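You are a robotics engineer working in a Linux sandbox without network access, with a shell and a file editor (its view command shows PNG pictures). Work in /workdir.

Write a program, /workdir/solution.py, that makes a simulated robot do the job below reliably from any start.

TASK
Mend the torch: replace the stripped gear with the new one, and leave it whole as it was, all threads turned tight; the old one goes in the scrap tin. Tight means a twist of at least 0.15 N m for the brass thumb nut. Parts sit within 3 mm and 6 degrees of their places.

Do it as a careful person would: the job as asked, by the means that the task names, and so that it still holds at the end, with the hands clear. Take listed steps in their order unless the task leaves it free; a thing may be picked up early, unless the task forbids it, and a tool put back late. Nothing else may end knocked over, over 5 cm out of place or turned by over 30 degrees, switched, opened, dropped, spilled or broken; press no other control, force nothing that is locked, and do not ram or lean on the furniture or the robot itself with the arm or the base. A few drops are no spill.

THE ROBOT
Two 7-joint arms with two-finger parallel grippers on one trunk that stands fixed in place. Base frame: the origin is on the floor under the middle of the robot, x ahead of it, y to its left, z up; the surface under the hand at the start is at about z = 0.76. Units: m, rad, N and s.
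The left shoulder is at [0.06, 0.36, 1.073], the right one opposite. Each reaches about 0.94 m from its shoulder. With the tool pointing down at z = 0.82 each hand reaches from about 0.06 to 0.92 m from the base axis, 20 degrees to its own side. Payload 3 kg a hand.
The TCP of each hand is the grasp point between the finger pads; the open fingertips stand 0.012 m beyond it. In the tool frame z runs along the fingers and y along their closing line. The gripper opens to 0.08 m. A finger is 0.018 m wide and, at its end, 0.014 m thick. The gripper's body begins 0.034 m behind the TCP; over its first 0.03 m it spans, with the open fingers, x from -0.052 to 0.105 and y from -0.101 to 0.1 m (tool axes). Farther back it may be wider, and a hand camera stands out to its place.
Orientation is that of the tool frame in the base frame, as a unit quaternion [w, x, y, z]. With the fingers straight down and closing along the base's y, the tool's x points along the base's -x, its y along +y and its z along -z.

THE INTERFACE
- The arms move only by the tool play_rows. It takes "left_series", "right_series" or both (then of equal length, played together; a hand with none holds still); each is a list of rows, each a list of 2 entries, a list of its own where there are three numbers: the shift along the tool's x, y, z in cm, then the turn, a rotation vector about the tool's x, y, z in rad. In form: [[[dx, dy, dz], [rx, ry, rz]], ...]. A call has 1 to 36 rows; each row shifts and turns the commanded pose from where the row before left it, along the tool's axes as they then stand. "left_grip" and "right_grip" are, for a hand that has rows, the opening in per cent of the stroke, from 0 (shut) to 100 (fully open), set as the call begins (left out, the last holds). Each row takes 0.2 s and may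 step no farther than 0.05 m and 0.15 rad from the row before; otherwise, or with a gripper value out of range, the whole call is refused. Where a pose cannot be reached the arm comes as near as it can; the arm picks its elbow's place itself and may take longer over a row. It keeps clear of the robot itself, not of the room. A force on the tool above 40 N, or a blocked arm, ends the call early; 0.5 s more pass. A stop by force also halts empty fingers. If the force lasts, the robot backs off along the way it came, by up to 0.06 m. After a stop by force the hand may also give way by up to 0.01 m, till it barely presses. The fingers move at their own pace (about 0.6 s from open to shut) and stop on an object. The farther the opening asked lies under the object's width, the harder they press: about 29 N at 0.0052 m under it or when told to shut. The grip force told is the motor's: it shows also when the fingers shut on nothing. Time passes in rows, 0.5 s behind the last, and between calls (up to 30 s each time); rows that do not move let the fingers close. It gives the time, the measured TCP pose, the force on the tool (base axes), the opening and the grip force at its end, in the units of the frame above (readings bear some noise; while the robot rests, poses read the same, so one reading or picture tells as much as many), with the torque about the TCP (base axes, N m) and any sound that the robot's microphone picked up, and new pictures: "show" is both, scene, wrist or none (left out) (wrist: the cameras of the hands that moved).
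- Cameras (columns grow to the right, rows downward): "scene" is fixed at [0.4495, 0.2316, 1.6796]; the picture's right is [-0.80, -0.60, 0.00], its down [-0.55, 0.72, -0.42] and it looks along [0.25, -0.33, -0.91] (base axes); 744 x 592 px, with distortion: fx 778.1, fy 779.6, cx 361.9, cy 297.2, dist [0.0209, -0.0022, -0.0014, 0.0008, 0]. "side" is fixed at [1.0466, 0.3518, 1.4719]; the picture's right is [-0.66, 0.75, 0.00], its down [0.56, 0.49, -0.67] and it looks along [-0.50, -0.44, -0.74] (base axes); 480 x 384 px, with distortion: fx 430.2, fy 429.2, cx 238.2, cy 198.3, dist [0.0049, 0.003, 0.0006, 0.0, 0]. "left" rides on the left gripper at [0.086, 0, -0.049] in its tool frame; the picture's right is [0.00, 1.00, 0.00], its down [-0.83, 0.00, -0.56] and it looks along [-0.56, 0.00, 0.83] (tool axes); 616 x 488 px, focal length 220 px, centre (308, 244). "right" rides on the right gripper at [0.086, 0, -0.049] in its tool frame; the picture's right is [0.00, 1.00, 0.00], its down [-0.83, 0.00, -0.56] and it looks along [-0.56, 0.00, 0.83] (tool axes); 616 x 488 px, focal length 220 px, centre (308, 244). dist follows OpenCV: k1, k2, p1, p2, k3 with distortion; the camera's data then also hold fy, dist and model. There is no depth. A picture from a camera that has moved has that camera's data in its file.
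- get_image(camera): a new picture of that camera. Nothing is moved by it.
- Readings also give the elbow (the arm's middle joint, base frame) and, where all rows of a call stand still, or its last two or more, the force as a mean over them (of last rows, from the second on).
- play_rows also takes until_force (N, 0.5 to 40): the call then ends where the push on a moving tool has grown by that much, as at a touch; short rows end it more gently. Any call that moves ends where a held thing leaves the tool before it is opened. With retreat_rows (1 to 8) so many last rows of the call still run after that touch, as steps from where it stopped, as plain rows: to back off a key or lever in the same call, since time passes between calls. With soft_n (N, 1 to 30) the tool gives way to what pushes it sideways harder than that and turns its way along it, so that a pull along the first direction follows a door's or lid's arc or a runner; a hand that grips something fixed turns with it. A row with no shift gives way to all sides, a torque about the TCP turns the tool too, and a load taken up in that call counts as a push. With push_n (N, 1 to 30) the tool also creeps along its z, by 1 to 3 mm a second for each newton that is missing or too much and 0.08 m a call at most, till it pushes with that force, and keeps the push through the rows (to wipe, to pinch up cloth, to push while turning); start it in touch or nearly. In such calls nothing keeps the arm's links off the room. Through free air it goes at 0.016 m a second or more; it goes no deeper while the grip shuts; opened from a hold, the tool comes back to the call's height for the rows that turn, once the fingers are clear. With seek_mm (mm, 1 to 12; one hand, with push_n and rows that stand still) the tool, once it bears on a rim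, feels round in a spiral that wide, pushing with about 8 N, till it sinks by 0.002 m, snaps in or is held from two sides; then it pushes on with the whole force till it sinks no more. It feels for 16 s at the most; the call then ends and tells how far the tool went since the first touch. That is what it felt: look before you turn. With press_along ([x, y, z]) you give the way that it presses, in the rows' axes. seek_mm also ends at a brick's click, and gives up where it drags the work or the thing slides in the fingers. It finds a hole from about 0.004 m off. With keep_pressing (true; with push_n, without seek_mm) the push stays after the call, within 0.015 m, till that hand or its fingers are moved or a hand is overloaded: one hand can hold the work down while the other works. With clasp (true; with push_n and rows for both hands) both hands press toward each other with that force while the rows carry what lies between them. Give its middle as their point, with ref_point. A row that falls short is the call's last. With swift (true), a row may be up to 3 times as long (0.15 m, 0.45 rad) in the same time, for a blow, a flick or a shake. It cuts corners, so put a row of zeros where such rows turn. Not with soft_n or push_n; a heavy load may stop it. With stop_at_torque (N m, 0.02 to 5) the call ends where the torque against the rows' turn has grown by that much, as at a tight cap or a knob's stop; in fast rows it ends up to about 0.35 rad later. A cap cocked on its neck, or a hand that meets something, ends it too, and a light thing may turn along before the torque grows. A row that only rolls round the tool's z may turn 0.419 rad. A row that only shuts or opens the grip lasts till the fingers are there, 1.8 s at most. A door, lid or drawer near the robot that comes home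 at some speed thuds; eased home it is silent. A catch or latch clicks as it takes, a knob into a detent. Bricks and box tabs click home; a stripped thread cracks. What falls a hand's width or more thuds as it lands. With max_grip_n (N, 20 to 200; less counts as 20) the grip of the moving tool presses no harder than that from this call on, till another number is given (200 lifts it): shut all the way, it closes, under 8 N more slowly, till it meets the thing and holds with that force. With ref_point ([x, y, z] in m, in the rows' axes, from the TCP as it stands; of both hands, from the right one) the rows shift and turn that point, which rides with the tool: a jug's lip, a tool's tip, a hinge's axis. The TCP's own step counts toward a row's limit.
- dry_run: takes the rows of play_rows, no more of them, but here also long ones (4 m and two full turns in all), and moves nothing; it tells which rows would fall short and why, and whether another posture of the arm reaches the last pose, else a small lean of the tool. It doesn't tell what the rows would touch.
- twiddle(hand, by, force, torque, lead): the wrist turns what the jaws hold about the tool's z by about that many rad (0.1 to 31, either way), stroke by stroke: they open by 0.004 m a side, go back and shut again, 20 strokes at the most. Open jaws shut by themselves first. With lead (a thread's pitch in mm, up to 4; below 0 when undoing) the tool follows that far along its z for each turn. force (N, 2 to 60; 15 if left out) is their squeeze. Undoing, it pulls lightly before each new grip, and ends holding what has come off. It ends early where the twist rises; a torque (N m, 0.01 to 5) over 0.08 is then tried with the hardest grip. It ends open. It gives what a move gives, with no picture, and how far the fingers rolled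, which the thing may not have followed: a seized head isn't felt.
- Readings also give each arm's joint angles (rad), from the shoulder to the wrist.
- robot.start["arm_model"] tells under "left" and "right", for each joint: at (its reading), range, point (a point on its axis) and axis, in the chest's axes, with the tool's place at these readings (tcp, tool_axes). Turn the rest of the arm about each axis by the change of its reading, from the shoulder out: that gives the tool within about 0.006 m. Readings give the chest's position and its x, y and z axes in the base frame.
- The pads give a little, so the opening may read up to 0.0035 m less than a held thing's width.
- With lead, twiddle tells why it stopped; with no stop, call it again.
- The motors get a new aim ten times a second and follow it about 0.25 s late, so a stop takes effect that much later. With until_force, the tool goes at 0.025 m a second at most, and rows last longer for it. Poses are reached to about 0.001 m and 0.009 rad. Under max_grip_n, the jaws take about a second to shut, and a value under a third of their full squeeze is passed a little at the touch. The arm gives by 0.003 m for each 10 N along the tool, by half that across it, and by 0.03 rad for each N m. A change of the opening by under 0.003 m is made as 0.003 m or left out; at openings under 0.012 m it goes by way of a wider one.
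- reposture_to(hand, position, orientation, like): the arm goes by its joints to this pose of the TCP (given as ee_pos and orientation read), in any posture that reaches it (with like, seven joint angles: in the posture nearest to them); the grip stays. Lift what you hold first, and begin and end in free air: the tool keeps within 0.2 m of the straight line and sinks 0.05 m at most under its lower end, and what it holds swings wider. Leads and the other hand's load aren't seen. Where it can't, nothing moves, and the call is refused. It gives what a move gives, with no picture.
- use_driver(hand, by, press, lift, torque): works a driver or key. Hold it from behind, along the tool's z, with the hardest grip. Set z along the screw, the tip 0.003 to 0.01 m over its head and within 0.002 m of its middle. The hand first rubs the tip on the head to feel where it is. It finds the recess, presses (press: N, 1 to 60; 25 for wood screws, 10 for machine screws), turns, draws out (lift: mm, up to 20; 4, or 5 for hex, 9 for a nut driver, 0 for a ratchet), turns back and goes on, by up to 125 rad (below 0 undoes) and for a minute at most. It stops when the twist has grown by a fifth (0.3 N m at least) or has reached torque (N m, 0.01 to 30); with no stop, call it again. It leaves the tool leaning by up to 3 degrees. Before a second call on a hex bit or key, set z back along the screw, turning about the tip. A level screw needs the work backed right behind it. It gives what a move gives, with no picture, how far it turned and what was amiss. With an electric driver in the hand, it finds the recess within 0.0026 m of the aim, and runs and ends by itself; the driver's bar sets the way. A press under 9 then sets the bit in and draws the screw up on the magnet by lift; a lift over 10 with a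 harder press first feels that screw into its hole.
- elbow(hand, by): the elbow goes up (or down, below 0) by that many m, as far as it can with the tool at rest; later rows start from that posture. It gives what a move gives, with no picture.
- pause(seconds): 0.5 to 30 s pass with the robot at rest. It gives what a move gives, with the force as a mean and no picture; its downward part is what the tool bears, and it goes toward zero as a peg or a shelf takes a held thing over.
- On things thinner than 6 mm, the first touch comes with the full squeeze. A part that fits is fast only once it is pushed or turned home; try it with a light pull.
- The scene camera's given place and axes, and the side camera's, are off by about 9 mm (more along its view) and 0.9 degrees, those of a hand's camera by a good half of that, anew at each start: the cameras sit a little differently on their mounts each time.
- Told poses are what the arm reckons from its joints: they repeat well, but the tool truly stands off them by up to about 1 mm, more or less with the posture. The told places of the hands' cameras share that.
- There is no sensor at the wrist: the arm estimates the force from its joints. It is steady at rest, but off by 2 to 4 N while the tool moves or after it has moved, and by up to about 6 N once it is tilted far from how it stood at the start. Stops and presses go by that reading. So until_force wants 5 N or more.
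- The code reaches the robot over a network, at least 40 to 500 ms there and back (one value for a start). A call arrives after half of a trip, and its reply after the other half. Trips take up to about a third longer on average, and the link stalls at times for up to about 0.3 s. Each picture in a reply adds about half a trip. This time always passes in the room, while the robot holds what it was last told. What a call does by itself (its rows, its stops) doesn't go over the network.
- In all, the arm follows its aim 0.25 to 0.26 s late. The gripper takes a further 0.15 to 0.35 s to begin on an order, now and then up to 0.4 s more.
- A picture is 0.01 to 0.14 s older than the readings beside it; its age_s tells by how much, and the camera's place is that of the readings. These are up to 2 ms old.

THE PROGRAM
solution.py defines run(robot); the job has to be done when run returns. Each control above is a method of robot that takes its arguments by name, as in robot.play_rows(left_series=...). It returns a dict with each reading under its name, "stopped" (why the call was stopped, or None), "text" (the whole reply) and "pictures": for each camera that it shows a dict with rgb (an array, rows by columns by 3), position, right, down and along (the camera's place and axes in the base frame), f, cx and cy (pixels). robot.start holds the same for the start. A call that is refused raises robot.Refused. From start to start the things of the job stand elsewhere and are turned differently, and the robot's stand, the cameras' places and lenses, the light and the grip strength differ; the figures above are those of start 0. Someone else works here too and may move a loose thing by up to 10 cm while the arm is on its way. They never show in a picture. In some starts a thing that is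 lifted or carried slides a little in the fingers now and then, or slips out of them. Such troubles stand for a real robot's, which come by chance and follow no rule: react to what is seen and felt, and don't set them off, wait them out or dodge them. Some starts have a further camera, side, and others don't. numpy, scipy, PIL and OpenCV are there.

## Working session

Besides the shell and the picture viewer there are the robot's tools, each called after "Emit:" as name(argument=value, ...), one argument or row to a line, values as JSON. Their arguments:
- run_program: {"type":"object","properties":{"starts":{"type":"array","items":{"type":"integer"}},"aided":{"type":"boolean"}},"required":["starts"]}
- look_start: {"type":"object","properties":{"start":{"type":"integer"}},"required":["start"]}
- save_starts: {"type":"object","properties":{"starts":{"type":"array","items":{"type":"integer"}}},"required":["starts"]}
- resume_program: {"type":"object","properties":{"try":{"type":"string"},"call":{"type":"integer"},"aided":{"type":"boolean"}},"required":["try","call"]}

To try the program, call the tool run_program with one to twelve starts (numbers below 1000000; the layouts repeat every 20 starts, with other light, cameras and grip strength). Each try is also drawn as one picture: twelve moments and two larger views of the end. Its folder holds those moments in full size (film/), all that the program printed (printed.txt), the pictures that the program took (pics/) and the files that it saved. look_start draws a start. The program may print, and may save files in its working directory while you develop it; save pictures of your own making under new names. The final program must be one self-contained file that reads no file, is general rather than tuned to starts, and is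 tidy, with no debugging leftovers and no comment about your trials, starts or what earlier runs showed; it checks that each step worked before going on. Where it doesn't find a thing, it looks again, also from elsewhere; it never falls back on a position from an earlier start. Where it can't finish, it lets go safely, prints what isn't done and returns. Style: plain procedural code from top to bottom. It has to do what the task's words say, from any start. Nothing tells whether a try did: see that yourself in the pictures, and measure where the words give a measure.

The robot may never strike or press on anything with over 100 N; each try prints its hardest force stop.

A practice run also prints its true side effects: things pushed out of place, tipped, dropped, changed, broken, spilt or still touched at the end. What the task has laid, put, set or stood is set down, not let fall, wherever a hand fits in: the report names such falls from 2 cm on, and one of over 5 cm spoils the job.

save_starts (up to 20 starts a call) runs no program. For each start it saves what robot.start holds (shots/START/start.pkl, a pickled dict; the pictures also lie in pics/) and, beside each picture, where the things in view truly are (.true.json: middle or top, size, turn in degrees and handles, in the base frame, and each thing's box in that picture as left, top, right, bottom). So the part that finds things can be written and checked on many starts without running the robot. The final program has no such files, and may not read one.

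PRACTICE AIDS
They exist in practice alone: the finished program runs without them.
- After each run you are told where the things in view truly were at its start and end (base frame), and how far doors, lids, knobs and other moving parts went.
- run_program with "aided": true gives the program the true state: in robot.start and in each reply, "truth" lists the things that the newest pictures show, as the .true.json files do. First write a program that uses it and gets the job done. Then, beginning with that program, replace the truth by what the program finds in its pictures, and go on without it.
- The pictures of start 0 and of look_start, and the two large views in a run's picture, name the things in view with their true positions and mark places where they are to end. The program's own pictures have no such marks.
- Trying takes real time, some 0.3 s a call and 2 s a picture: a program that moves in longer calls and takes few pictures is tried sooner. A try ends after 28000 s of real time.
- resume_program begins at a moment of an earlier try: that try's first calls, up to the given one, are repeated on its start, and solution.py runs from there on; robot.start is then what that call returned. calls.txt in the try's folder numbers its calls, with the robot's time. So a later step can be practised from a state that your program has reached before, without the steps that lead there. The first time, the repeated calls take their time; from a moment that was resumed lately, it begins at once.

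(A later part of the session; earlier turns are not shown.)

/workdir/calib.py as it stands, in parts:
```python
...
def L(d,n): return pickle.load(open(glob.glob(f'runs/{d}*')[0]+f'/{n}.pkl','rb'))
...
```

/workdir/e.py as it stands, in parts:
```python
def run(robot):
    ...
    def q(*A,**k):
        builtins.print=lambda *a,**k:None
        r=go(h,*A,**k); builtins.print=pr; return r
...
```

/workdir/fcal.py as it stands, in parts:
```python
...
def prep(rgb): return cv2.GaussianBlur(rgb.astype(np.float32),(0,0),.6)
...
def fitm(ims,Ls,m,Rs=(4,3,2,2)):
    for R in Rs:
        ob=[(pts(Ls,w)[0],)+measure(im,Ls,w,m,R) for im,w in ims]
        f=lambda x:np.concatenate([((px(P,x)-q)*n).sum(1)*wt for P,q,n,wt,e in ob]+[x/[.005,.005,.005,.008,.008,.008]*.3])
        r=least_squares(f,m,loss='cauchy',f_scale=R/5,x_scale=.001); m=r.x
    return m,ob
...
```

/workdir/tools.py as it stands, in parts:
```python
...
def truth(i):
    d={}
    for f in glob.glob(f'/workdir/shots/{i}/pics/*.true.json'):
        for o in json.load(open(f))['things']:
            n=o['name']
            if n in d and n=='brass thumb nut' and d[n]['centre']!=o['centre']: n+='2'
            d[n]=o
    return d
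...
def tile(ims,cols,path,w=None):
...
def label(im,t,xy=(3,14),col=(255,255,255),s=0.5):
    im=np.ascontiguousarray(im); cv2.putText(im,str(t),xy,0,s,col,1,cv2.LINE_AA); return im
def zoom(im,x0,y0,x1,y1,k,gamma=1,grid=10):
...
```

View /workdir/v/a.png

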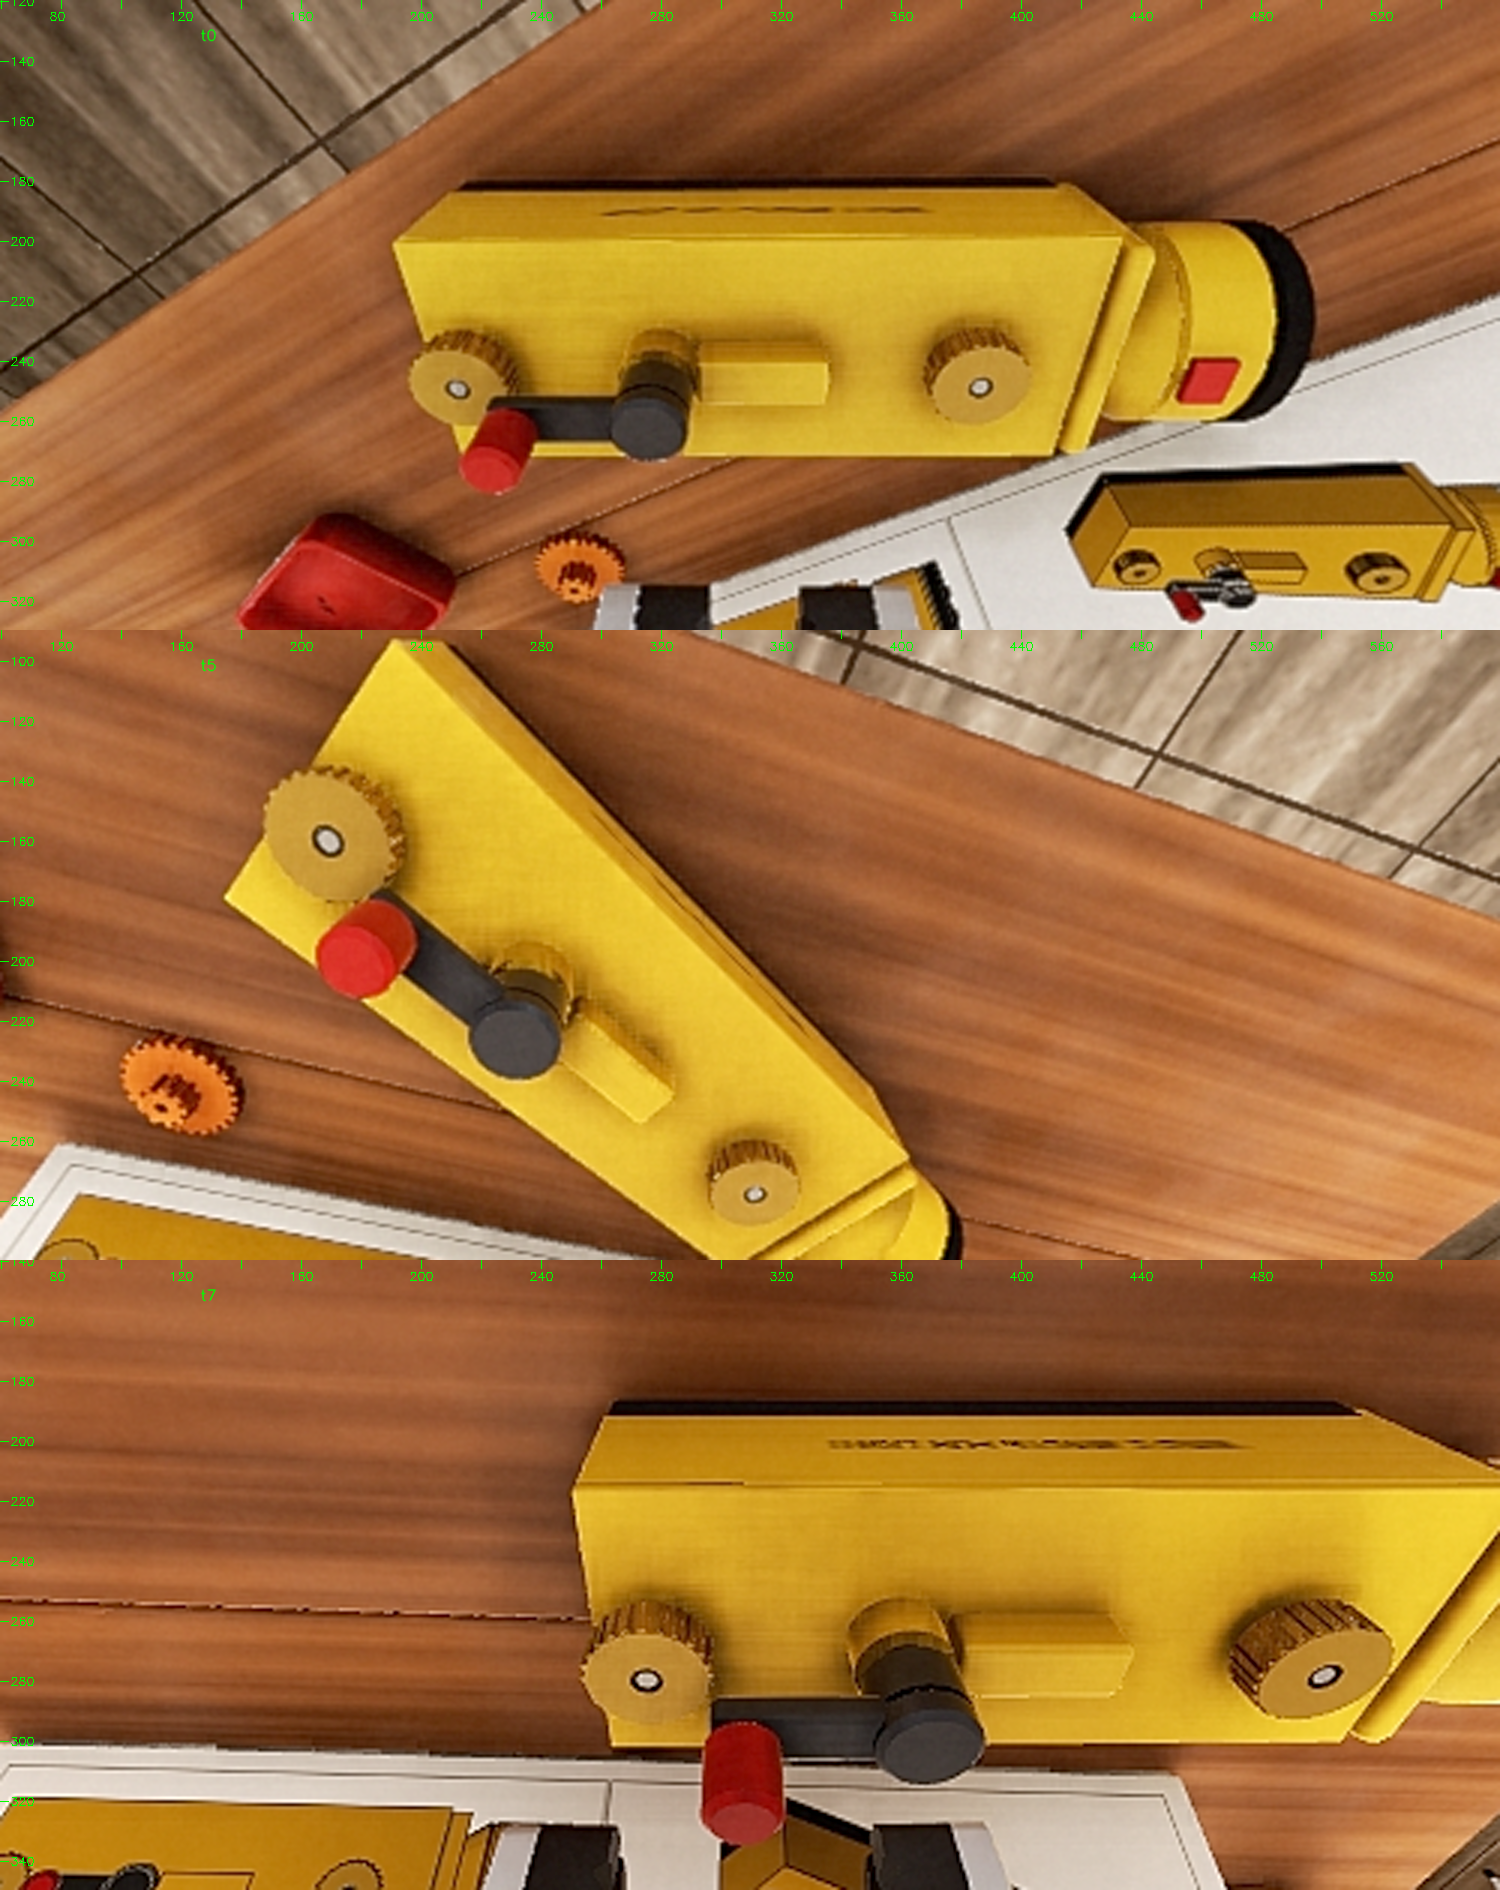

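```bash
mkdir -p /workdir/src && cd /workdir && cat > src/a_geom.py <<'EOF'
import cv2
import numpy as np
from scipy.spatial.transform import Rotation

MM = 0.001
TABLE = 0.76
inv = np.linalg.inv


# ---------------------------------------------------------------- poses and solids

def frame(x=0.0, y=0.0, z=0.0, yaw=0.0):
    c, s = np.cos(yaw), np.sin(yaw)
    return np.array([[c, -s, 0, x], [s, c, 0, y], [0, 0, 1, z], [0, 0, 0, 1.0]])


def twist(shift=(0, 0, 0), turn=(0, 0, 0)):
    pose = frame(*shift)
    pose[:3, :3] = Rotation.from_rotvec(turn).as_matrix()
    return pose


def untwist(pose):
    return np.r_[pose[:3, 3], Rotation.from_matrix(pose[:3, :3]).as_rotvec()]


def carry(pose, points):
    return np.asarray(points) @ pose[:3, :3].T + pose[:3, 3]


def yaw_of(pose):
    return np.arctan2(pose[1, 0], pose[0, 0])


def wrap(angle):
    return (angle + np.pi) % (2 * np.pi) - np.pi


def unit(vectors):
    return vectors / (np.linalg.norm(vectors, axis=-1, keepdims=True) + 1e-12)


def box(colour, x0, x1, y0, y1, z0, z1, is_round=False):
    """A solid is (colour, is_round, map from the unit cube or cylinder). Measures are in mm."""
    low, high = np.array([x0, y0, z0]) * MM, np.array([x1, y1, z1]) * MM
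    return colour, is_round, frame(*(low + high) / 2) @ np.diag([*(high - low) / 2, 1])


def rod(colour, x, y, radius, z0, z1):
    return box(colour, x - radius, x + radius, y - radius, y + radius, z0, z1, True)


def barrel(colour, x0, x1, y, z, radius):
    return placed(twist(turn=(0, np.pi / 2, 0)), [rod(colour, -z, y, radius, x0, x1)])[0]


def placed(pose, solids):
    return [(colour, is_round, pose @ shape) for colour, is_round, shape in solids]


def cast(solids, eye, rays):
    """For each ray, the index of the first solid that it meets (-1: none) and how far along that is."""
    first, depth = np.full(len(rays), -1), np.full(len(rays), np.inf)
    with np.errstate(all="ignore"):
        for index, (_, is_round, shape) in enumerate(solids):
            back = inv(shape)
            start, way = carry(back, eye), back[:3, :3] @ rays.T
            one, other = (-1 - start[:, None]) / way, (1 - start[:, None]) / way
            near, far = np.minimum(one, other), np.maximum(one, other)
            if is_round:
                square = way[0] ** 2 + way[1] ** 2
                middle = -(start[:2] @ way[:2]) / square
                half = np.sqrt(middle ** 2 - (start[:2] @ start[:2] - 1) / square)
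                near[0], far[0] = middle - half, middle + half
            near, far = near.max(0), far.min(0)
            hit = (near < far) & (near > 0) & (near < depth)
            first[hit], depth[hit] = index, near[hit]
    return first, depth


def outline(solid, eye, spacing):
    """Points and directions along a solid's edges, and along its two horizons if it is round."""
    _, is_round, shape = solid
    size = 2 * np.linalg.norm(shape[:3, :3], axis=0)
    points, ways = [], []

    def line(through, axis):
        count = int(min(size[axis] / spacing, 40) + 0.5)
        along = np.eye(3)[axis]
        points.append(through + np.outer((2 * np.arange(count) + 1 - count) / max(count, 1), along))
        ways.append(np.tile(along, (count, 1)))

    if is_round:
        angle = np.linspace(0, 2 * np.pi, int(max(np.pi * size[0] / spacing, 12)), endpoint=False)
        for z in (1, -1)[:1 + int(size[2] > 0.3 * MM)]:
            points.append(np.c_[np.cos(angle), np.sin(angle), 0 * angle + z])
            ways.append(np.c_[-np.sin(angle), np.cos(angle), 0 * angle])
        x, y, _ = carry(inv(shape), eye)
        for side in (-1, 1):
            horizon = np.arctan2(y, x) + side * np.arccos(1 / max(np.hypot(x, y), 1))
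            line([np.cos(horizon), np.sin(horizon), 0], 2)
    else:
        for axis in range(3):
            for corner in ((0, 1, 1), (0, 1, -1), (0, -1, 1), (0, -1, -1)):
                line(np.roll(corner, axis), axis)
    return carry(shape, np.vstack(points)), unit(np.vstack(ways) @ shape[:3, :3].T)
EOF
cat > src/b_model.py <<'EOF'


# ---------------------------------------------------------------- what the things look like

COLOURS = {
    "wood": (160, 92, 54), "floor": (135, 118, 98), "paper": (215, 208, 200), "black": (28, 25, 24),
    "grey": (55, 52, 54), "yellow": (200, 155, 25), "red": (175, 32, 28), "tin": (135, 22, 20),
    "steel": (135, 128, 120), "white": (215, 208, 202), "green": (45, 95, 45), "blue": (30, 70, 150),
    "brass": (195, 150, 55), "knurl": (110, 65, 15), "orange": (225, 112, 32), "rust": (115, 35, 8),
    "brown": (140, 88, 48), "umber": (55, 25, 12),
}
STUDS = (-60, 80)
AXLE, PIN, DOWELS = 26, -10, -23


def gear_solids(face, teeth):
    return [rod(teeth, 0, 0, 17.3, 0, 6), rod(face, 0, 0, 17.3, 6, 6.1), rod(teeth, 0, 0, 5.8, 6, 18),
            rod(face, 0, 0, 5.8, 18, 18.1), rod("black", 0, 0, 1.9, 18.1, 18.2)]


NUT = [rod("knurl", 0, 0, 12, 0, 14), rod("brass", 0, 0, 12, 14, 14.1), rod("black", 0, 0, 2.7, 14.1, 14.2)]
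SOLIDS = {
    "body": [box("black", -92.5, 92.5, -36, 36, 0, 12), box("yellow", -99.5, -93.5, -36, 36, 0, 53),
             barrel("yellow", -110, -99.5, 0, 31, 23), barrel("yellow", -138, -110, 0, 31, 29),
             barrel("black", -146.5, -138, 0, 31, 30), box("red", -130, -116, -6, 6, 58, 64),
             box("green", -85, -50, -27, -15, 12, 13.5), barrel("green", -85, -48, 21, 17, 5),
             rod("white", -37, 0, 6.6, 12, 30), rod("black", -37, 0, 1.7, 30, 30.1),
             rod("steel", PIN, 0, 1.5, 12, 24), rod("black", AXLE, 0, 7, 12, 20), rod("steel", AXLE, 0, 1.5, 20, 29),
             *[rod("black", x, 0, 4, 12, 48) for x in STUDS], *[rod("steel", x, 0, 2.4, 48, 63.5) for x in STUDS],
             *[rod("black", DOWELS, y, 4, 12, 31) for y in (-24, 24)],
             *[rod("steel", DOWELS, y, 2.2, 31, 39) for y in (-24, 24)]],
    "cover": [box("yellow", -92.5, 92.5, -36, 36, 0, 39), box("yellow", -18, 17, -7, 7, 39, 52),
              rod("yellow", AXLE, 0, 10, 39, 52), *[rod("black", x, 0, 3, 39, 39.1) for x in STUDS]],
    "crank": [rod("grey", 0, 0, 9.5, 52, 74), box("grey", 0, 41, -5, 5, 62, 68), rod("red", 35, 0, 6, 68, 86)],
    "bridge": [box("blue", -19, 19, -32, 32, 0, 3), box("blue", -11, 11, -5, 5, 3, 15),
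               *[rod("black", 0, y, 2.8, 3, 3.1) for y in (-24, 24)]],
    "head nut": NUT,
    "tail nut": NUT,
    "new gear": gear_solids("orange", "rust"),
    "old gear": gear_solids("brown", "umber"),
    "tin": [box("tin", -42.5, 42.5, -35, 35, 0, 22)],
    "leaflet": placed(twist(turn=(0, 0.295, 0)), [box("paper", 0, 3, -210, 210, 0, 303)]),
    "table": [box("wood", 0, 900, -1500, 0, -25, 0)],
}
EOF
cat > tri.py <<'EOF'
import sys; sys.path.insert(0,'.')
exec(open('src/a_geom.py').read()); exec(open('src/b_model.py').read())
from tools import tile,label,zoom,start,truth
from calib import L
import fcal,pickle
np.set_printoptions(precision=2,suppress=True,linewidth=200)
Ls,ms=pickle.load(open('Ls1.pkl','rb'))
def cam(c,m,h='left'):
    p,R=c['pose'][h]; T=np.eye(4); T[:3,:3]=R; T[:3,3]=p
    M=np.eye(4); M[:3,:3]=Rotation.from_rotvec(m[3:]).as_matrix()@fcal.A0; M[:3,3]=fcal.M0+m[:3]
    return T@M
def pix(C,P):
    Q=carry(inv(C),P); return fcal.C+fcal.F*Q[...,:2]/Q[...,2:]
def over(c,C,solids,box_,k=3):
    x0,y0,x1,y1=box_; z=zoom(c['rgb'],*box_,k,.7,0)
    for i,s in enumerate(solids):
        P,_=outline(s,C[:3,3],.0015); _,d=cast(solids,C[:3,3],P-C[:3,3])
        for u,v in pix(C,P[d>.99]): cv2.circle(z,(int((u-x0+.5)*k),int((v-y0+.5)*k)),1,(0,255,255),-1)
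    return z
if __name__=='__main__':
    ims=[(fcal.prep(L('008',n)['rgb']),L('008',n)['w']['left']) for n in 'a0 a2 a3 c1 e0 e3 e5 d5 b5 b4 d4'.split()]+[(fcal.prep(L('007','a0')['rgb']),.0797)]
    m=fcal.fitm(ims,Ls,ms[14,'left'])[0]; print(m*1000,ms[14,'left']*1000,np.load('he14.npy')*1000); np.save('m14.npy',m)
    T=frame(.7735,.2655,.76,np.radians(-83))@frame(.027)
    tile([over(L('008',n),cam(L('008',n),m),placed(T,SOLIDS['body']),b) for n,b in (('e0',(100,150,600,340)),('e5',(100,10,600,340)))],1,'v/a.png')
EOF
OMP_NUM_THREADS=1 python tri.py
```

```text
[ 2.14  0.5   1.99  7.93 -3.83 -2.3 ] [ 2.12  0.56  2.17  7.42 -5.28 -1.51] [ 0.36 -8.36  9.95 -6.37 -2.28 -2.41  0.    0.    0.  ]
```

View /workdir/v/a.png

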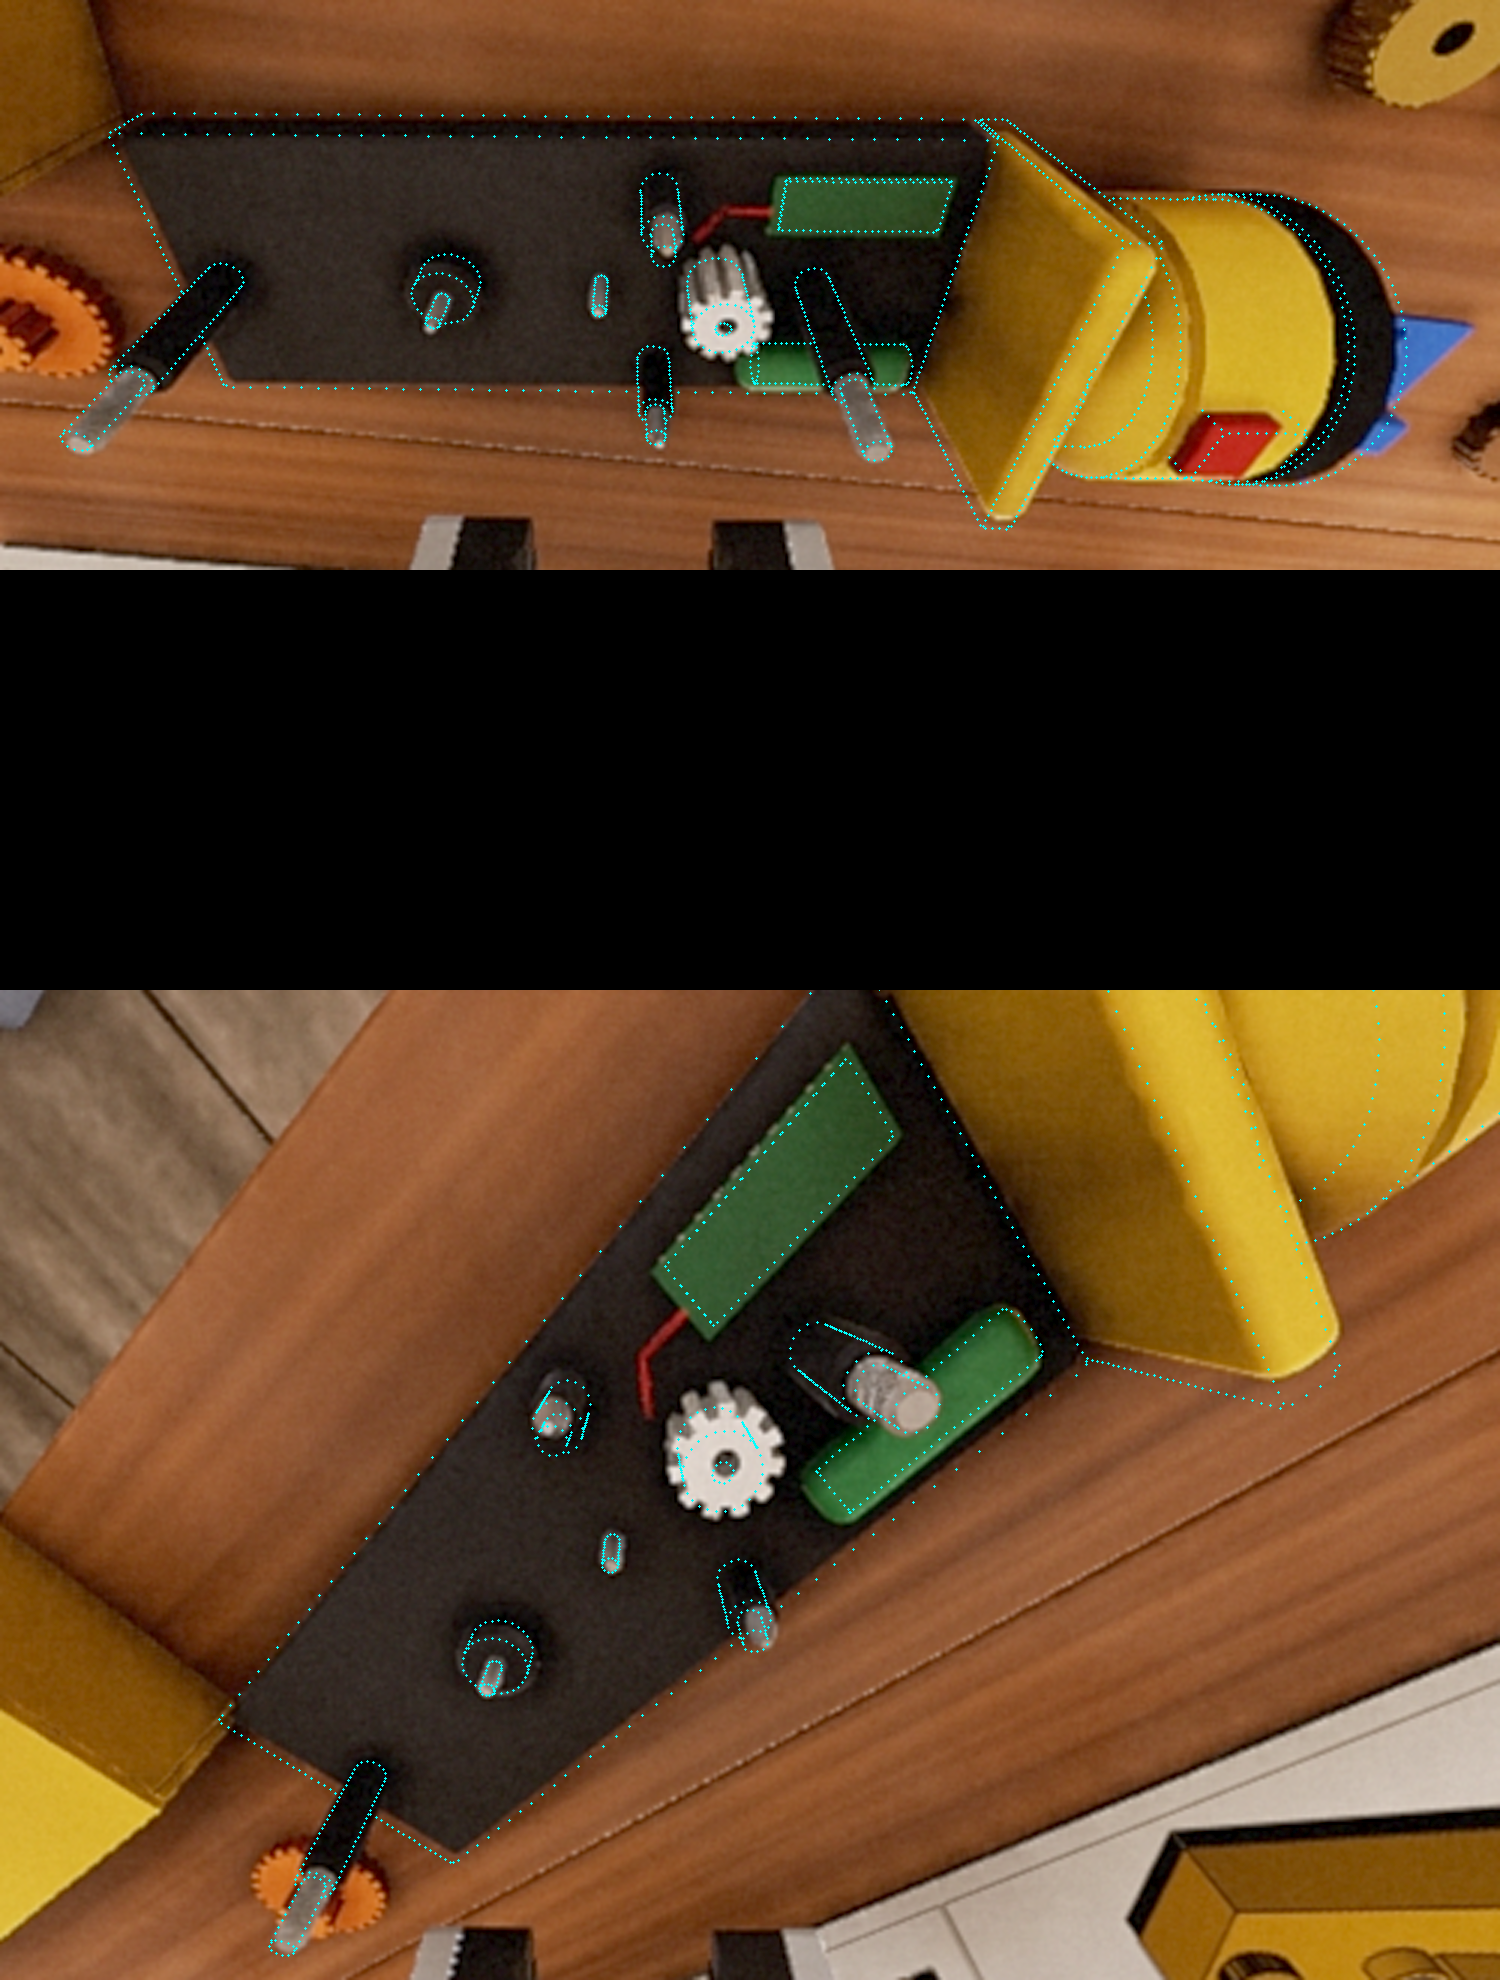

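```bash
cd /workdir && cat > src/c_vision.py <<'EOF'


# ---------------------------------------------------------------- fitting a model's edges to pictures

FOCAL, CENTRE = 220.4, np.array([307.5, 243.5])
OPPONENT = np.array([[0.3, 0.3, 0.3], [1, -1, 0], [0, 1, -1]], np.float32)
LENS = frame(0.086, 0, -0.0486) @ twist(turn=(0, -0.5972, 0)) @ frame(yaw=np.pi / 2)

where = {}
mount = {"left": LENS, "right": LENS}


def pixels(camera, points):
    seen = carry(inv(camera), points)
    return CENTRE + FOCAL * seen[..., :2] / np.maximum(seen[..., 2:], MM)


def rays_through(camera, spots):
    return np.c_[(spots - CENTRE) / FOCAL, np.ones(len(spots))] @ camera[:3, :3].T


def sample(image, spots):
    spots = spots.astype(np.float32)
    return cv2.remap(image, spots[..., 0], spots[..., 1], cv2.INTER_CUBIC, borderMode=cv2.BORDER_REPLICATE)


def make_view(hand, rgb, tool, opening):
    image = cv2.GaussianBlur(rgb.astype(np.float32), (0, 0), 0.6) @ OPPONENT.T
    return {"hand": hand, "rgb": rgb, "image": image, "tool": tool, "opening": opening}


def camera_of(view):
    return view["tool"] @ mount[view["hand"]]


def finger_solids(opening):
    half = opening / MM / 2
    finger = [box(None, -9.5, 9.5, half, half + 14.5, -6, 12.3), box(None, -11, 11, half + 7, half + 20, -34, -4),
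              box(None, -11, 11, half + 7, half + 26, -34, -12)]
    return finger + placed(frame(yaw=np.pi), finger)


def scenery(view, poses):
    """The solids of the given things and of the hand that took the view, and the owner of each."""
    solids = placed(view["tool"], finger_solids(view["opening"]) + [box(None, -34, 34, -102, 102, -100, -33)])
    owners = ["hand"] * len(solids)
    for name, pose in poses.items():
        solids += placed(pose, SOLIDS[name])
        owners += [name] * len(SOLIDS[name])
    return solids, np.array(owners)


def across(camera, points, ways):
    spots = pixels(camera, points)
    along = unit(pixels(camera, points + ways * 0.1 * MM) - spots)
    return spots, np.c_[along[:, 1], -along[:, 0]]


def visible_edges(view, names, poses):
    """Edge points of the named things that part two colours in this view, with the colour step across each."""
    camera = camera_of(view)
    eye = camera[:3, 3]
    solids, owners = scenery(view, poses)
    spacing = max(4 * np.linalg.norm(poses[names[0]][:3, 3] - eye) / FOCAL, 1.5 * MM)
    pieces = {index: outline(solids[index], eye, spacing) for index in np.flatnonzero(np.isin(owners, names))}
    source = np.concatenate([np.full(len(piece[0]), index) for index, piece in pieces.items()])
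    points, ways = (np.vstack(column) for column in zip(*pieces.values()))
    spots, normals = across(camera, points, ways)
    probes = spots + np.array([-2.0, -0.5, 0.5, 2.0])[:, None, None] * normals
    first = cast(solids, eye, rays_through(camera, probes.reshape(-1, 2)))[0].reshape(4, -1)
    palette = np.array([COLOURS.get(solid[0], (np.nan,) * 3) for solid in solids] + [COLOURS["floor"]]) @ OPPONENT.T
    colour = palette[first]
    step = colour[2] - colour[1]
    keep = (colour[0] == colour[1]).all(1) & (colour[2] == colour[3]).all(1) & (np.linalg.norm(step, axis=1) > 35)
    keep &= (first[1:3] == source).any(0) & (cast(solids, eye, points - eye)[1] > 0.99)
    keep &= (abs(spots - CENTRE) < CENTRE - 4).all(1)
    return points[keep], normals[keep], step[keep], source[keep]


def find_edges(image, spots, normals, steps, reach):
    """How far along its normal each expected colour step lies, and how clear it is (0: not there)."""
    stride = 0.5 if reach < 8 else 1.0
    offsets = np.arange(-reach - 2 * stride, reach + 2.1 * stride, stride)
    profile = sample(image, spots[:, None] + normals[:, None] * offsets[:, None])
    slope, offsets = (profile[:, 2:] - profile[:, :-2]) / (2 * stride), offsets[2:-2]
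    size = np.linalg.norm(steps, axis=1)[:, None]
    strength = np.linalg.norm(slope, axis=2)
    match = np.where(size > 0, np.einsum("nsc,nc->ns", slope, unit(steps)), strength)
    before, peak, after = match[:, :-2], match[:, 1:-1], match[:, 2:]
    clarity = np.minimum(peak / np.maximum(0.25 * size, 20), 1) * (peak / (strength[:, 1:-1] + 1e-6)) ** 2
    clarity *= (peak >= before) & (peak > after) & (clarity > 0.2)
    best = np.arange(len(spots)), np.argmax(clarity * np.exp(-0.5 * (offsets / reach) ** 2), axis=1)
    fine = (after - before)[best] / np.maximum((2 * peak - before - after)[best], 1e-6)
    return offsets[best[1]] + np.clip(fine, -1, 1) * stride / 2, clarity[best]


def adjust(pose, prior, slack, sightings, scale):
    """The pose that best lays the sighted edge points on their edges and stays within slack of the prior."""
    def misses(trial):
        return np.concatenate([((pixels(camera, carry(trial, points)) - found) * normals).sum(1)
                               for camera, points, found, normals, _ in sightings])

    clarity = np.concatenate([sighting[4] for sighting in sightings])
    for _ in range(4):
        miss = misses(pose)
        slopes = np.array([misses(pose @ twist(*nudge.reshape(2, 3))) - miss for nudge in np.eye(6) * 1e-5]) / 1e-5
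        weight = clarity / (1 + (miss / scale) ** 2) / max(1, scale) ** 2
        hold = 1 / np.asarray(slack) ** 2
        change = np.linalg.solve((slopes * weight) @ slopes.T + np.diag(hold),
                                 -(slopes * weight) @ miss - hold * untwist(inv(prior) @ pose))
        pose = pose @ twist(change[:3], change[3:])
    return pose, np.mean((abs(misses(pose)) < 1.5) & (clarity > 0))


def fit(views, names, guess, slack, reaches=(24, 12, 6, 3, 2)):
    """Fits things that move as one; guess is the pose of the first. Gives its pose and the share of edges found."""
    riders = {name: inv(where[names[0]]) @ where[name] for name in names[1:]}
    pose, share = guess, 0.0
    for reach in reaches:
        poses = {**where, names[0]: pose, **{name: pose @ offset for name, offset in riders.items()}}
        sightings = []
        for view in views:
            points, normals, steps, _ = visible_edges(view, names, poses)
            if len(points) >= 10:
                spots = pixels(camera_of(view), points)
                offsets, clarity = find_edges(view["image"], spots, normals, steps, reach)
                found = spots + normals * offsets[:, None]
                sightings.append((camera_of(view), carry(inv(pose), points), found, normals, clarity))
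        if not sightings:
            return guess, 0.0
        pose, share = adjust(pose, guess, slack, sightings, reach / 3)
    return pose, share
EOF
cat > dev.py <<'EOF'
import sys,glob,os,pickle,time; sys.path.insert(0,'/workdir')
for f in ('a_geom','b_model','c_vision','d_find'):
    if os.path.exists(f'/workdir/src/{f}.py'): exec(compile(open(f'/workdir/src/{f}.py').read(),f,'exec'))
from tools import tile,label,zoom,start,truth
from calib import L
np.set_printoptions(precision=2,suppress=True,linewidth=200)
def V(run,name,h='left'):
    c=L(run,name); p,R=c['pose'][h]; T=np.eye(4); T[:3,:3]=R; T[:3,3]=p
    v=make_view(h,c['rgb'],T,c['w'][h]); v['truth']=c['truth']; v['name']=run[:3]+name; return v
def mount_from(m):
    import fcal
    M=np.eye(4); M[:3,:3]=Rotation.from_rotvec(m[3:]).as_matrix()@fcal.A0; M[:3,3]=fcal.M0+m[:3]; return M
def tpose(o,z=None,dx=0): return frame(*o['centre'][:2],o['centre'][2]-o['size'][2]/2 if z is None else z,np.radians(o['yaw']))@frame(dx)
def drawfit(v,names,k=3,pad=25,box_=None,poses=None):
    P,n,st,src=visible_edges(v,names,poses or where); uv=pixels(camera_of(v),P)
    if len(P)==0: return v['rgb'].copy()
    o,c=find_edges(v['image'],uv,n,st,3)
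    x0,y0=np.maximum(uv.min(0)-pad,0).astype(int); x1,y1=np.minimum(uv.max(0)+pad,[616,488]).astype(int)
    if box_: x0,y0,x1,y1=box_
    z=zoom(v['rgb'],x0,y0,x1,y1,k,.8,0)
    for (a,b),oo,cc in zip(uv,o,c): cv2.circle(z,(int((a-x0+.5)*k),int((b-y0+.5)*k)),1,(0,255,0) if cc>0 and abs(oo)<1.5 else (255,0,255),-1)
    return label(z,v.get('name',''),col=(0,255,255))
EOF
cat > t1.py <<'EOF'
from dev import *
import dev
Ls,ms=pickle.load(open('Ls1.pkl','rb'))
print(abs(LENS-mount_from(np.zeros(6))).max())
ims=[]
for s in (2,8,13,17):
    t=truth(s); mount['left']=mount_from(ms[s,'left']); where.clear()
    T=tpose(t['torch cover'],.76); where.update({'body':T,'cover':T@frame(0,0,.012),'crank':T@frame(.026,0,.012),'head nut':T@frame(-.06,0,.051),'tail nut':T@frame(.08,0,.051),'table':frame(.4,.8,.76)})
    N=['body','cover','crank','head nut','tail nut']
    for n in ('sl1','t0','t1','t2','t3','t4','t5','t6','t7'):
        v=V(f'009_start{s}',n); t0=time.time(); P,q=fit([v],N,T@frame(.006,-.005,0,.06),[.02,.02,.002,.006,.006,.2])
        print(s,n,untwist(inv(T)@P)*1000,'%.2f %.2fs'%(q,time.time()-t0))
        if n in ('t1',): ims.append(drawfit(v,N,2,poses={k:(P@inv(T)@p if k in N else p) for k,p in where.items()}))
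tile(ims,2,'v/a.png')
EOF
OMP_NUM_THREADS=1 python t1.py
```

```text
1.3831290655130779e-05
2 sl1 [ 0.13063 -0.40521 -1.28898 -0.18735 -2.31935  5.11107] 0.97 0.16s
2 t0 [-0.04406 -0.04035 -1.20658  2.11099  0.99793  7.54154] 0.89 0.18s
2 t1 [-0.04805 -0.30492 -1.38299  2.11787  3.45889  9.09158] 0.79 0.19s
2 t2 [ 0.15549 -0.2622  -1.29024  0.76959  2.77788  9.30053] 0.70 0.19s
2 t3 [-0.51153 -0.26682 -1.04516  2.72297  1.83261  6.17573] 0.71 0.17s
2 t4 [-1.09111 -0.1344  -0.61966  1.35377 -0.99443  6.80415] 0.78 0.17s
2 t5 [-0.09284 -0.43737 -1.01105 -0.69137  0.0636   4.46722] 0.85 0.16s
2 t6 [ 0.0643  -0.5318  -1.31139 -1.33771  1.06108  6.55567] 0.85 0.17s
2 t7 [-0.52686 -0.19684 -1.3198  -0.45102  2.1145   6.53801] 0.77 0.18s
8 sl1 [-0.13865  0.80668 -1.63047  0.20834 -2.318   -3.98564] 0.93 0.15s
8 t0 [-0.1349   0.41127 -1.93264  0.36026  2.31084 -2.1333 ] 0.89 0.18s
8 t1 [ 0.21023  0.26317 -1.77126  1.74543  3.03717 -1.22348] 0.83 0.19s
8 t2 [ 0.10399  0.29103 -1.60145  0.3672   4.25389 -1.28615] 0.72 0.20s
8 t3 [ 0.25625  0.24976 -1.69563  3.76879  2.40341 -3.05645] 0.77 0.17s
8 t4 [-0.70426  0.29167 -1.30568  1.71017 -0.05815 -3.70507] 0.75 0.18s
8 t5 [-0.13934  0.46043 -1.85462 -0.26605  4.28657 -3.42874] 0.85 0.19s
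8 t6 [ 0.16113  0.0264  -1.41277  0.24092  2.45432 -2.71328] 0.89 0.19s
8 t7 [-0.57873  0.55609 -1.40138  0.10802  2.79497 -1.63119] 0.77 0.19s
13 sl1 [-0.14764 -0.82794 -2.07074 -1.39621 -3.63203 -9.3325 ] 0.96 0.14s
13 t0 [-0.40455 -0.75835 -1.9178  -1.73853 -0.16885 -5.92623] 0.91 0.16s
13 t1 [-0.39322 -1.19594 -1.63546  2.86365  0.91123 -5.63146] 0.79 0.16s
13 t2 [-0.34747 -0.91356 -1.36978  4.84371 -1.8471  -7.25953] 0.75 0.14s
13 t3 [ 0.10533 -1.03059 -1.58855 -0.12743  3.16158 -4.8845 ] 0.68 0.15s
13 t4 [-1.81481 -0.47381 -0.82346  2.32422  1.16081 -6.69795] 0.75 0.15s
13 t5 [-0.21756 -0.83002 -1.46612 -0.48493 -1.01497 -6.02808] 0.83 0.17s
13 t6 [ -0.62165  -1.22218  -1.26958  -3.15383  -0.04709 -10.60225] 0.89 0.16s
13 t7 [-0.37538 -0.68897 -1.65675  0.56593  1.65414 -6.40743] 0.79 0.17s
17 sl1 [ 0.83667 -1.46543 -2.09508 -1.45631 -3.73945  0.04108] 0.83 0.17s
17 t0 [ 0.59887 -1.41897 -1.72403 -3.4894  -3.81205 -2.38262] 0.83 0.17s
17 t1 [ 0.40256 -0.93674 -1.59493 -1.78531  0.06551  0.34686] 0.74 0.19s
17 t2 [ 0.67085 -0.82731 -1.08185 -2.98655  1.48137  2.7674 ] 0.69 0.20s
17 t3 [-0.14803 -1.29012 -1.47391 -3.05289  3.78846 -0.75847] 0.67 0.18s
17 t4 [-1.77867  0.26551  0.31446  3.06052  6.446    1.57017] 0.71 0.18s
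17 t5 [ 0.69612 -0.80301 -0.53575 -2.50695 -1.52284 -3.10669] 0.75 0.18s
17 t6 [ 0.68289 -1.62558 -0.97377 -8.06965 -2.65227 -1.61841] 0.83 0.15s
17 t7 [ 0.12369 -0.79279 -1.34202  2.20554  1.68317  3.38327] 0.67 0.10s
```

View /workdir/v/a.png

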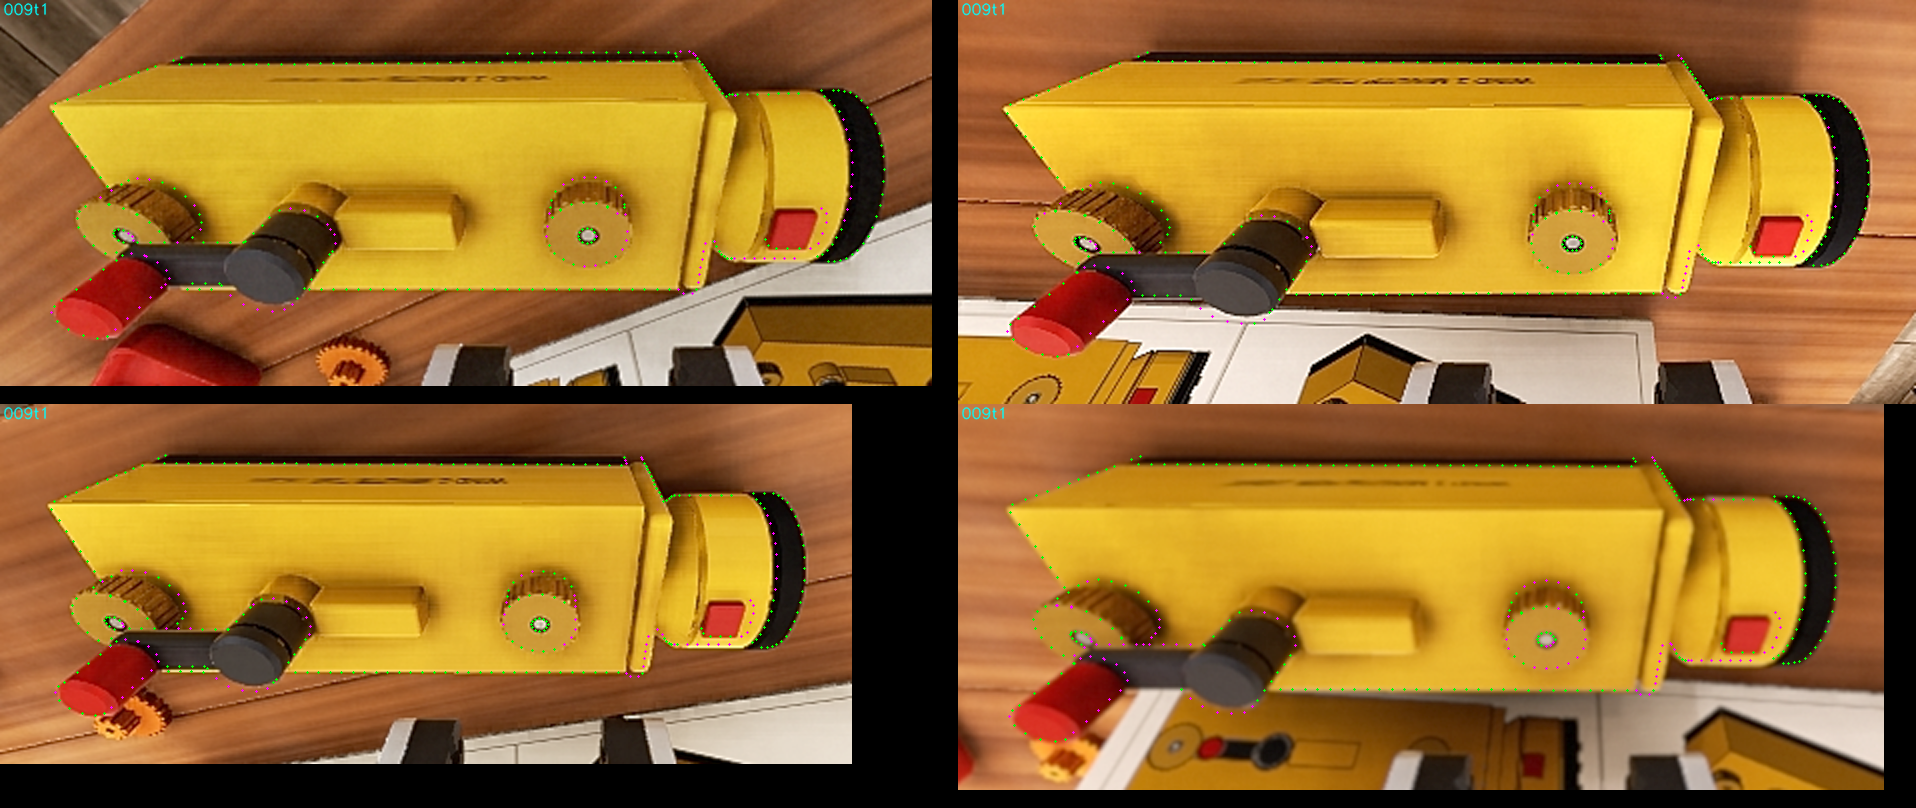

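```bash
cd /workdir && cat > t2.py <<'EOF'
from dev import *
np.set_printoptions(precision=6)
c=L('009_start2','t1'); print({k:v for k,v in c.items() if k not in('rgb','truth','pose')})
s=start(3); print(s['left_orientation'],s['left_ee_pos'],s['left_joint angles'])
np.set_printoptions(precision=2)
for st in (2,8):
  for n in ('sl0','sl1','t0','t1','t2','t3','t4','t5','t6','t7'):
    c=L(f'009_start{st}',n); v=V(f'009_start{st}',n); C=np.eye(4); C[:3,:3]=np.array([c['right'],c['down'],c['along']]).T; C[:3,3]=c['position']
    print(n,untwist(inv(v['tool'])@C@inv(LENS))*1000,c.get('age_s'))
EOF
OMP_NUM_THREADS=1 python t2.py
```

```text
{'position': array([0.5894, 0.2601, 0.9288]), 'right': array([ 0.4867,  0.8736, -0.003 ]), 'down': array([ 0.7222, -0.4004,  0.5641]), 'along': array([ 0.4915, -0.2766, -0.8258]), 'f': 220.4, 'cx': 308.0, 'cy': 244.0, 'age_s': 0.024, 'w': {'left': 0.0342, 'right': 0.0122}}
[0.0, 0.0, 1.0, 0.0] [0.5484, 0.3963, 1.009] [-0.058, -0.094, -0.016, 2.351, -0.002, 0.887, -0.073]
sl0 [0.   0.35 0.11 0.18 0.04 0.44] 0.015
sl1 [-0.06  0.52  0.06  1.1  -1.26 -0.08] 0.041
t0 [-0.05  0.49  0.16  1.42  0.79  0.06] 0.037
t1 [ 0.04 -0.05 -0.08  1.55  0.39  0.85] 0.024
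t2 [-0.05  0.46  0.    1.09  0.12  0.9 ] 0.042
t3 [ 0.42  0.02 -0.13  0.59 -0.4  -0.18] 0.027
t4 [ 0.35 -0.06  0.14  0.08  0.46 -0.29] 0.033
t5 [-0.26 -0.11  0.07 -0.55 -0.08 -0.44] 0.023
t6 [ 0.24  0.25 -0.06  1.21 -0.16 -0.78] 0.028
t7 [ 0.15  0.43  0.03  2.17  0.13 -0.77] 0.045
sl0 [ 0.15 -0.15 -0.01  1.88 -0.98 -0.41] 0.033
sl1 [ 0.09 -0.35  0.26  1.34 -0.18 -1.29] 0.047
t0 [ 0.35 -0.58 -0.07  1.72 -0.23  0.59] 0.02
t1 [ 0.31 -0.37 -0.11  1.72 -0.73  0.47] 0.029
t2 [ 0.12 -0.17  0.3   1.62  1.52 -1.56] 0.021
t3 [ 0.4  -0.09 -0.47  1.67 -0.81 -1.34] 0.047
t4 [-0.45 -0.38 -0.02 -0.33 -2.08 -1.2 ] 0.03
t5 [ 0.54  0.25 -0.01  2.31  1.26 -0.04] 0.022
t6 [ 0.01 -0.5   0.07  1.3  -0.16 -0.32] 0.052
t7 [ 0.19 -0.41  0.33  2.58 -0.78 -0.14] 0.041
```

```bash
cd /workdir && cat > t2.py <<'EOF'
from dev import *
np.set_printoptions(precision=2)
for st in range(0,20,3):
  s=start(st)
  for h in ('left','right'):
    c=s['pictures'][h]; q=s[h+'_orientation']; T=frame(*s[h+'_ee_pos']); T[:3,:3]=Rotation.from_quat([*q[1:],q[0]]).as_matrix()
    C=np.eye(4); C[:3,:3]=np.array([c['right'],c['down'],c['along']]).T; C[:3,3]=c['position']
    print(st,h,untwist(inv(T)@C@inv(LENS))*1000,q,c['f'],c['cx'],c['cy'],c['rgb'].shape)
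EOF
OMP_NUM_THREADS=1 python t2.py
```

```text
0 left [-0.16 -0.76 -0.02  1.41  0.88 -0.16] [0.0, 0.0, 1.0, 0.0] 220.4 308.0 244.0 (488, 616, 3)
0 right [-0.03  0.24  0.42  1.09  1.46  0.91] [0.0, -0.001, 1.0, 0.0] 220.4 308.0 244.0 (488, 616, 3)
3 left [ 0.13 -0.48  0.14  0.21  0.52  0.83] [0.0, 0.0, 1.0, 0.0] 220.4 308.0 244.0 (488, 616, 3)
3 right [ 0.23  0.12 -0.03 -0.58  0.79  0.1 ] [0.0, 0.0, 1.0, 0.0] 220.4 308.0 244.0 (488, 616, 3)
6 left [-1.28  0.14  2.55 -0.71  0.57  0.05] [0.0, 0.0, 1.0, 0.0] 220.4 308.0 244.0 (488, 616, 3)
6 right [-0.32  0.09 -0.16 -0.63 -0.4   0.08] [-0.001, 0.002, 1.0, -0.001] 220.4 308.0 244.0 (488, 616, 3)
9 left [-0.26 -0.17  0.26 -1.07  0.74  1.37] [0.0, 0.0, 1.0, 0.0] 220.4 308.0 244.0 (488, 616, 3)
9 right [ 0.44 -0.06  0.19 -0.78  0.71  0.9 ] [0.001, -0.001, 1.0, -0.001] 220.4 308.0 244.0 (488, 616, 3)
12 left [ 0.13 -0.04  0.27  0.55  0.79 -1.02] [0.0, 0.0, 1.0, 0.0] 220.4 308.0 244.0 (488, 616, 3)
12 right [-2.71  0.15  3.69 -0.39 -0.18  0.41] [0.0, -0.001, 1.0, 0.0] 220.4 308.0 244.0 (488, 616, 3)
15 left [-0.2  -0.49 -0.28  0.59 -1.79  0.73] [-0.001, 0.0, 1.0, 0.0] 220.4 308.0 244.0 (488, 616, 3)
15 right [ 0.2   0.16 -0.09  1.23 -0.15  1.27] [0.001, 0.001, 1.0, 0.001] 220.4 308.0 244.0 (488, 616, 3)
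18 left [-0.02  0.29  0.16 -0.36 -0.43  0.32] [0.0, 0.0, 1.0, -0.001] 220.4 308.0 244.0 (488, 616, 3)
18 right [-0.27 -0.42  0.15  0.78  0.6   1.  ] [0.0, 0.0, 1.0, 0.0] 220.4 308.0 244.0 (488, 616, 3)
```

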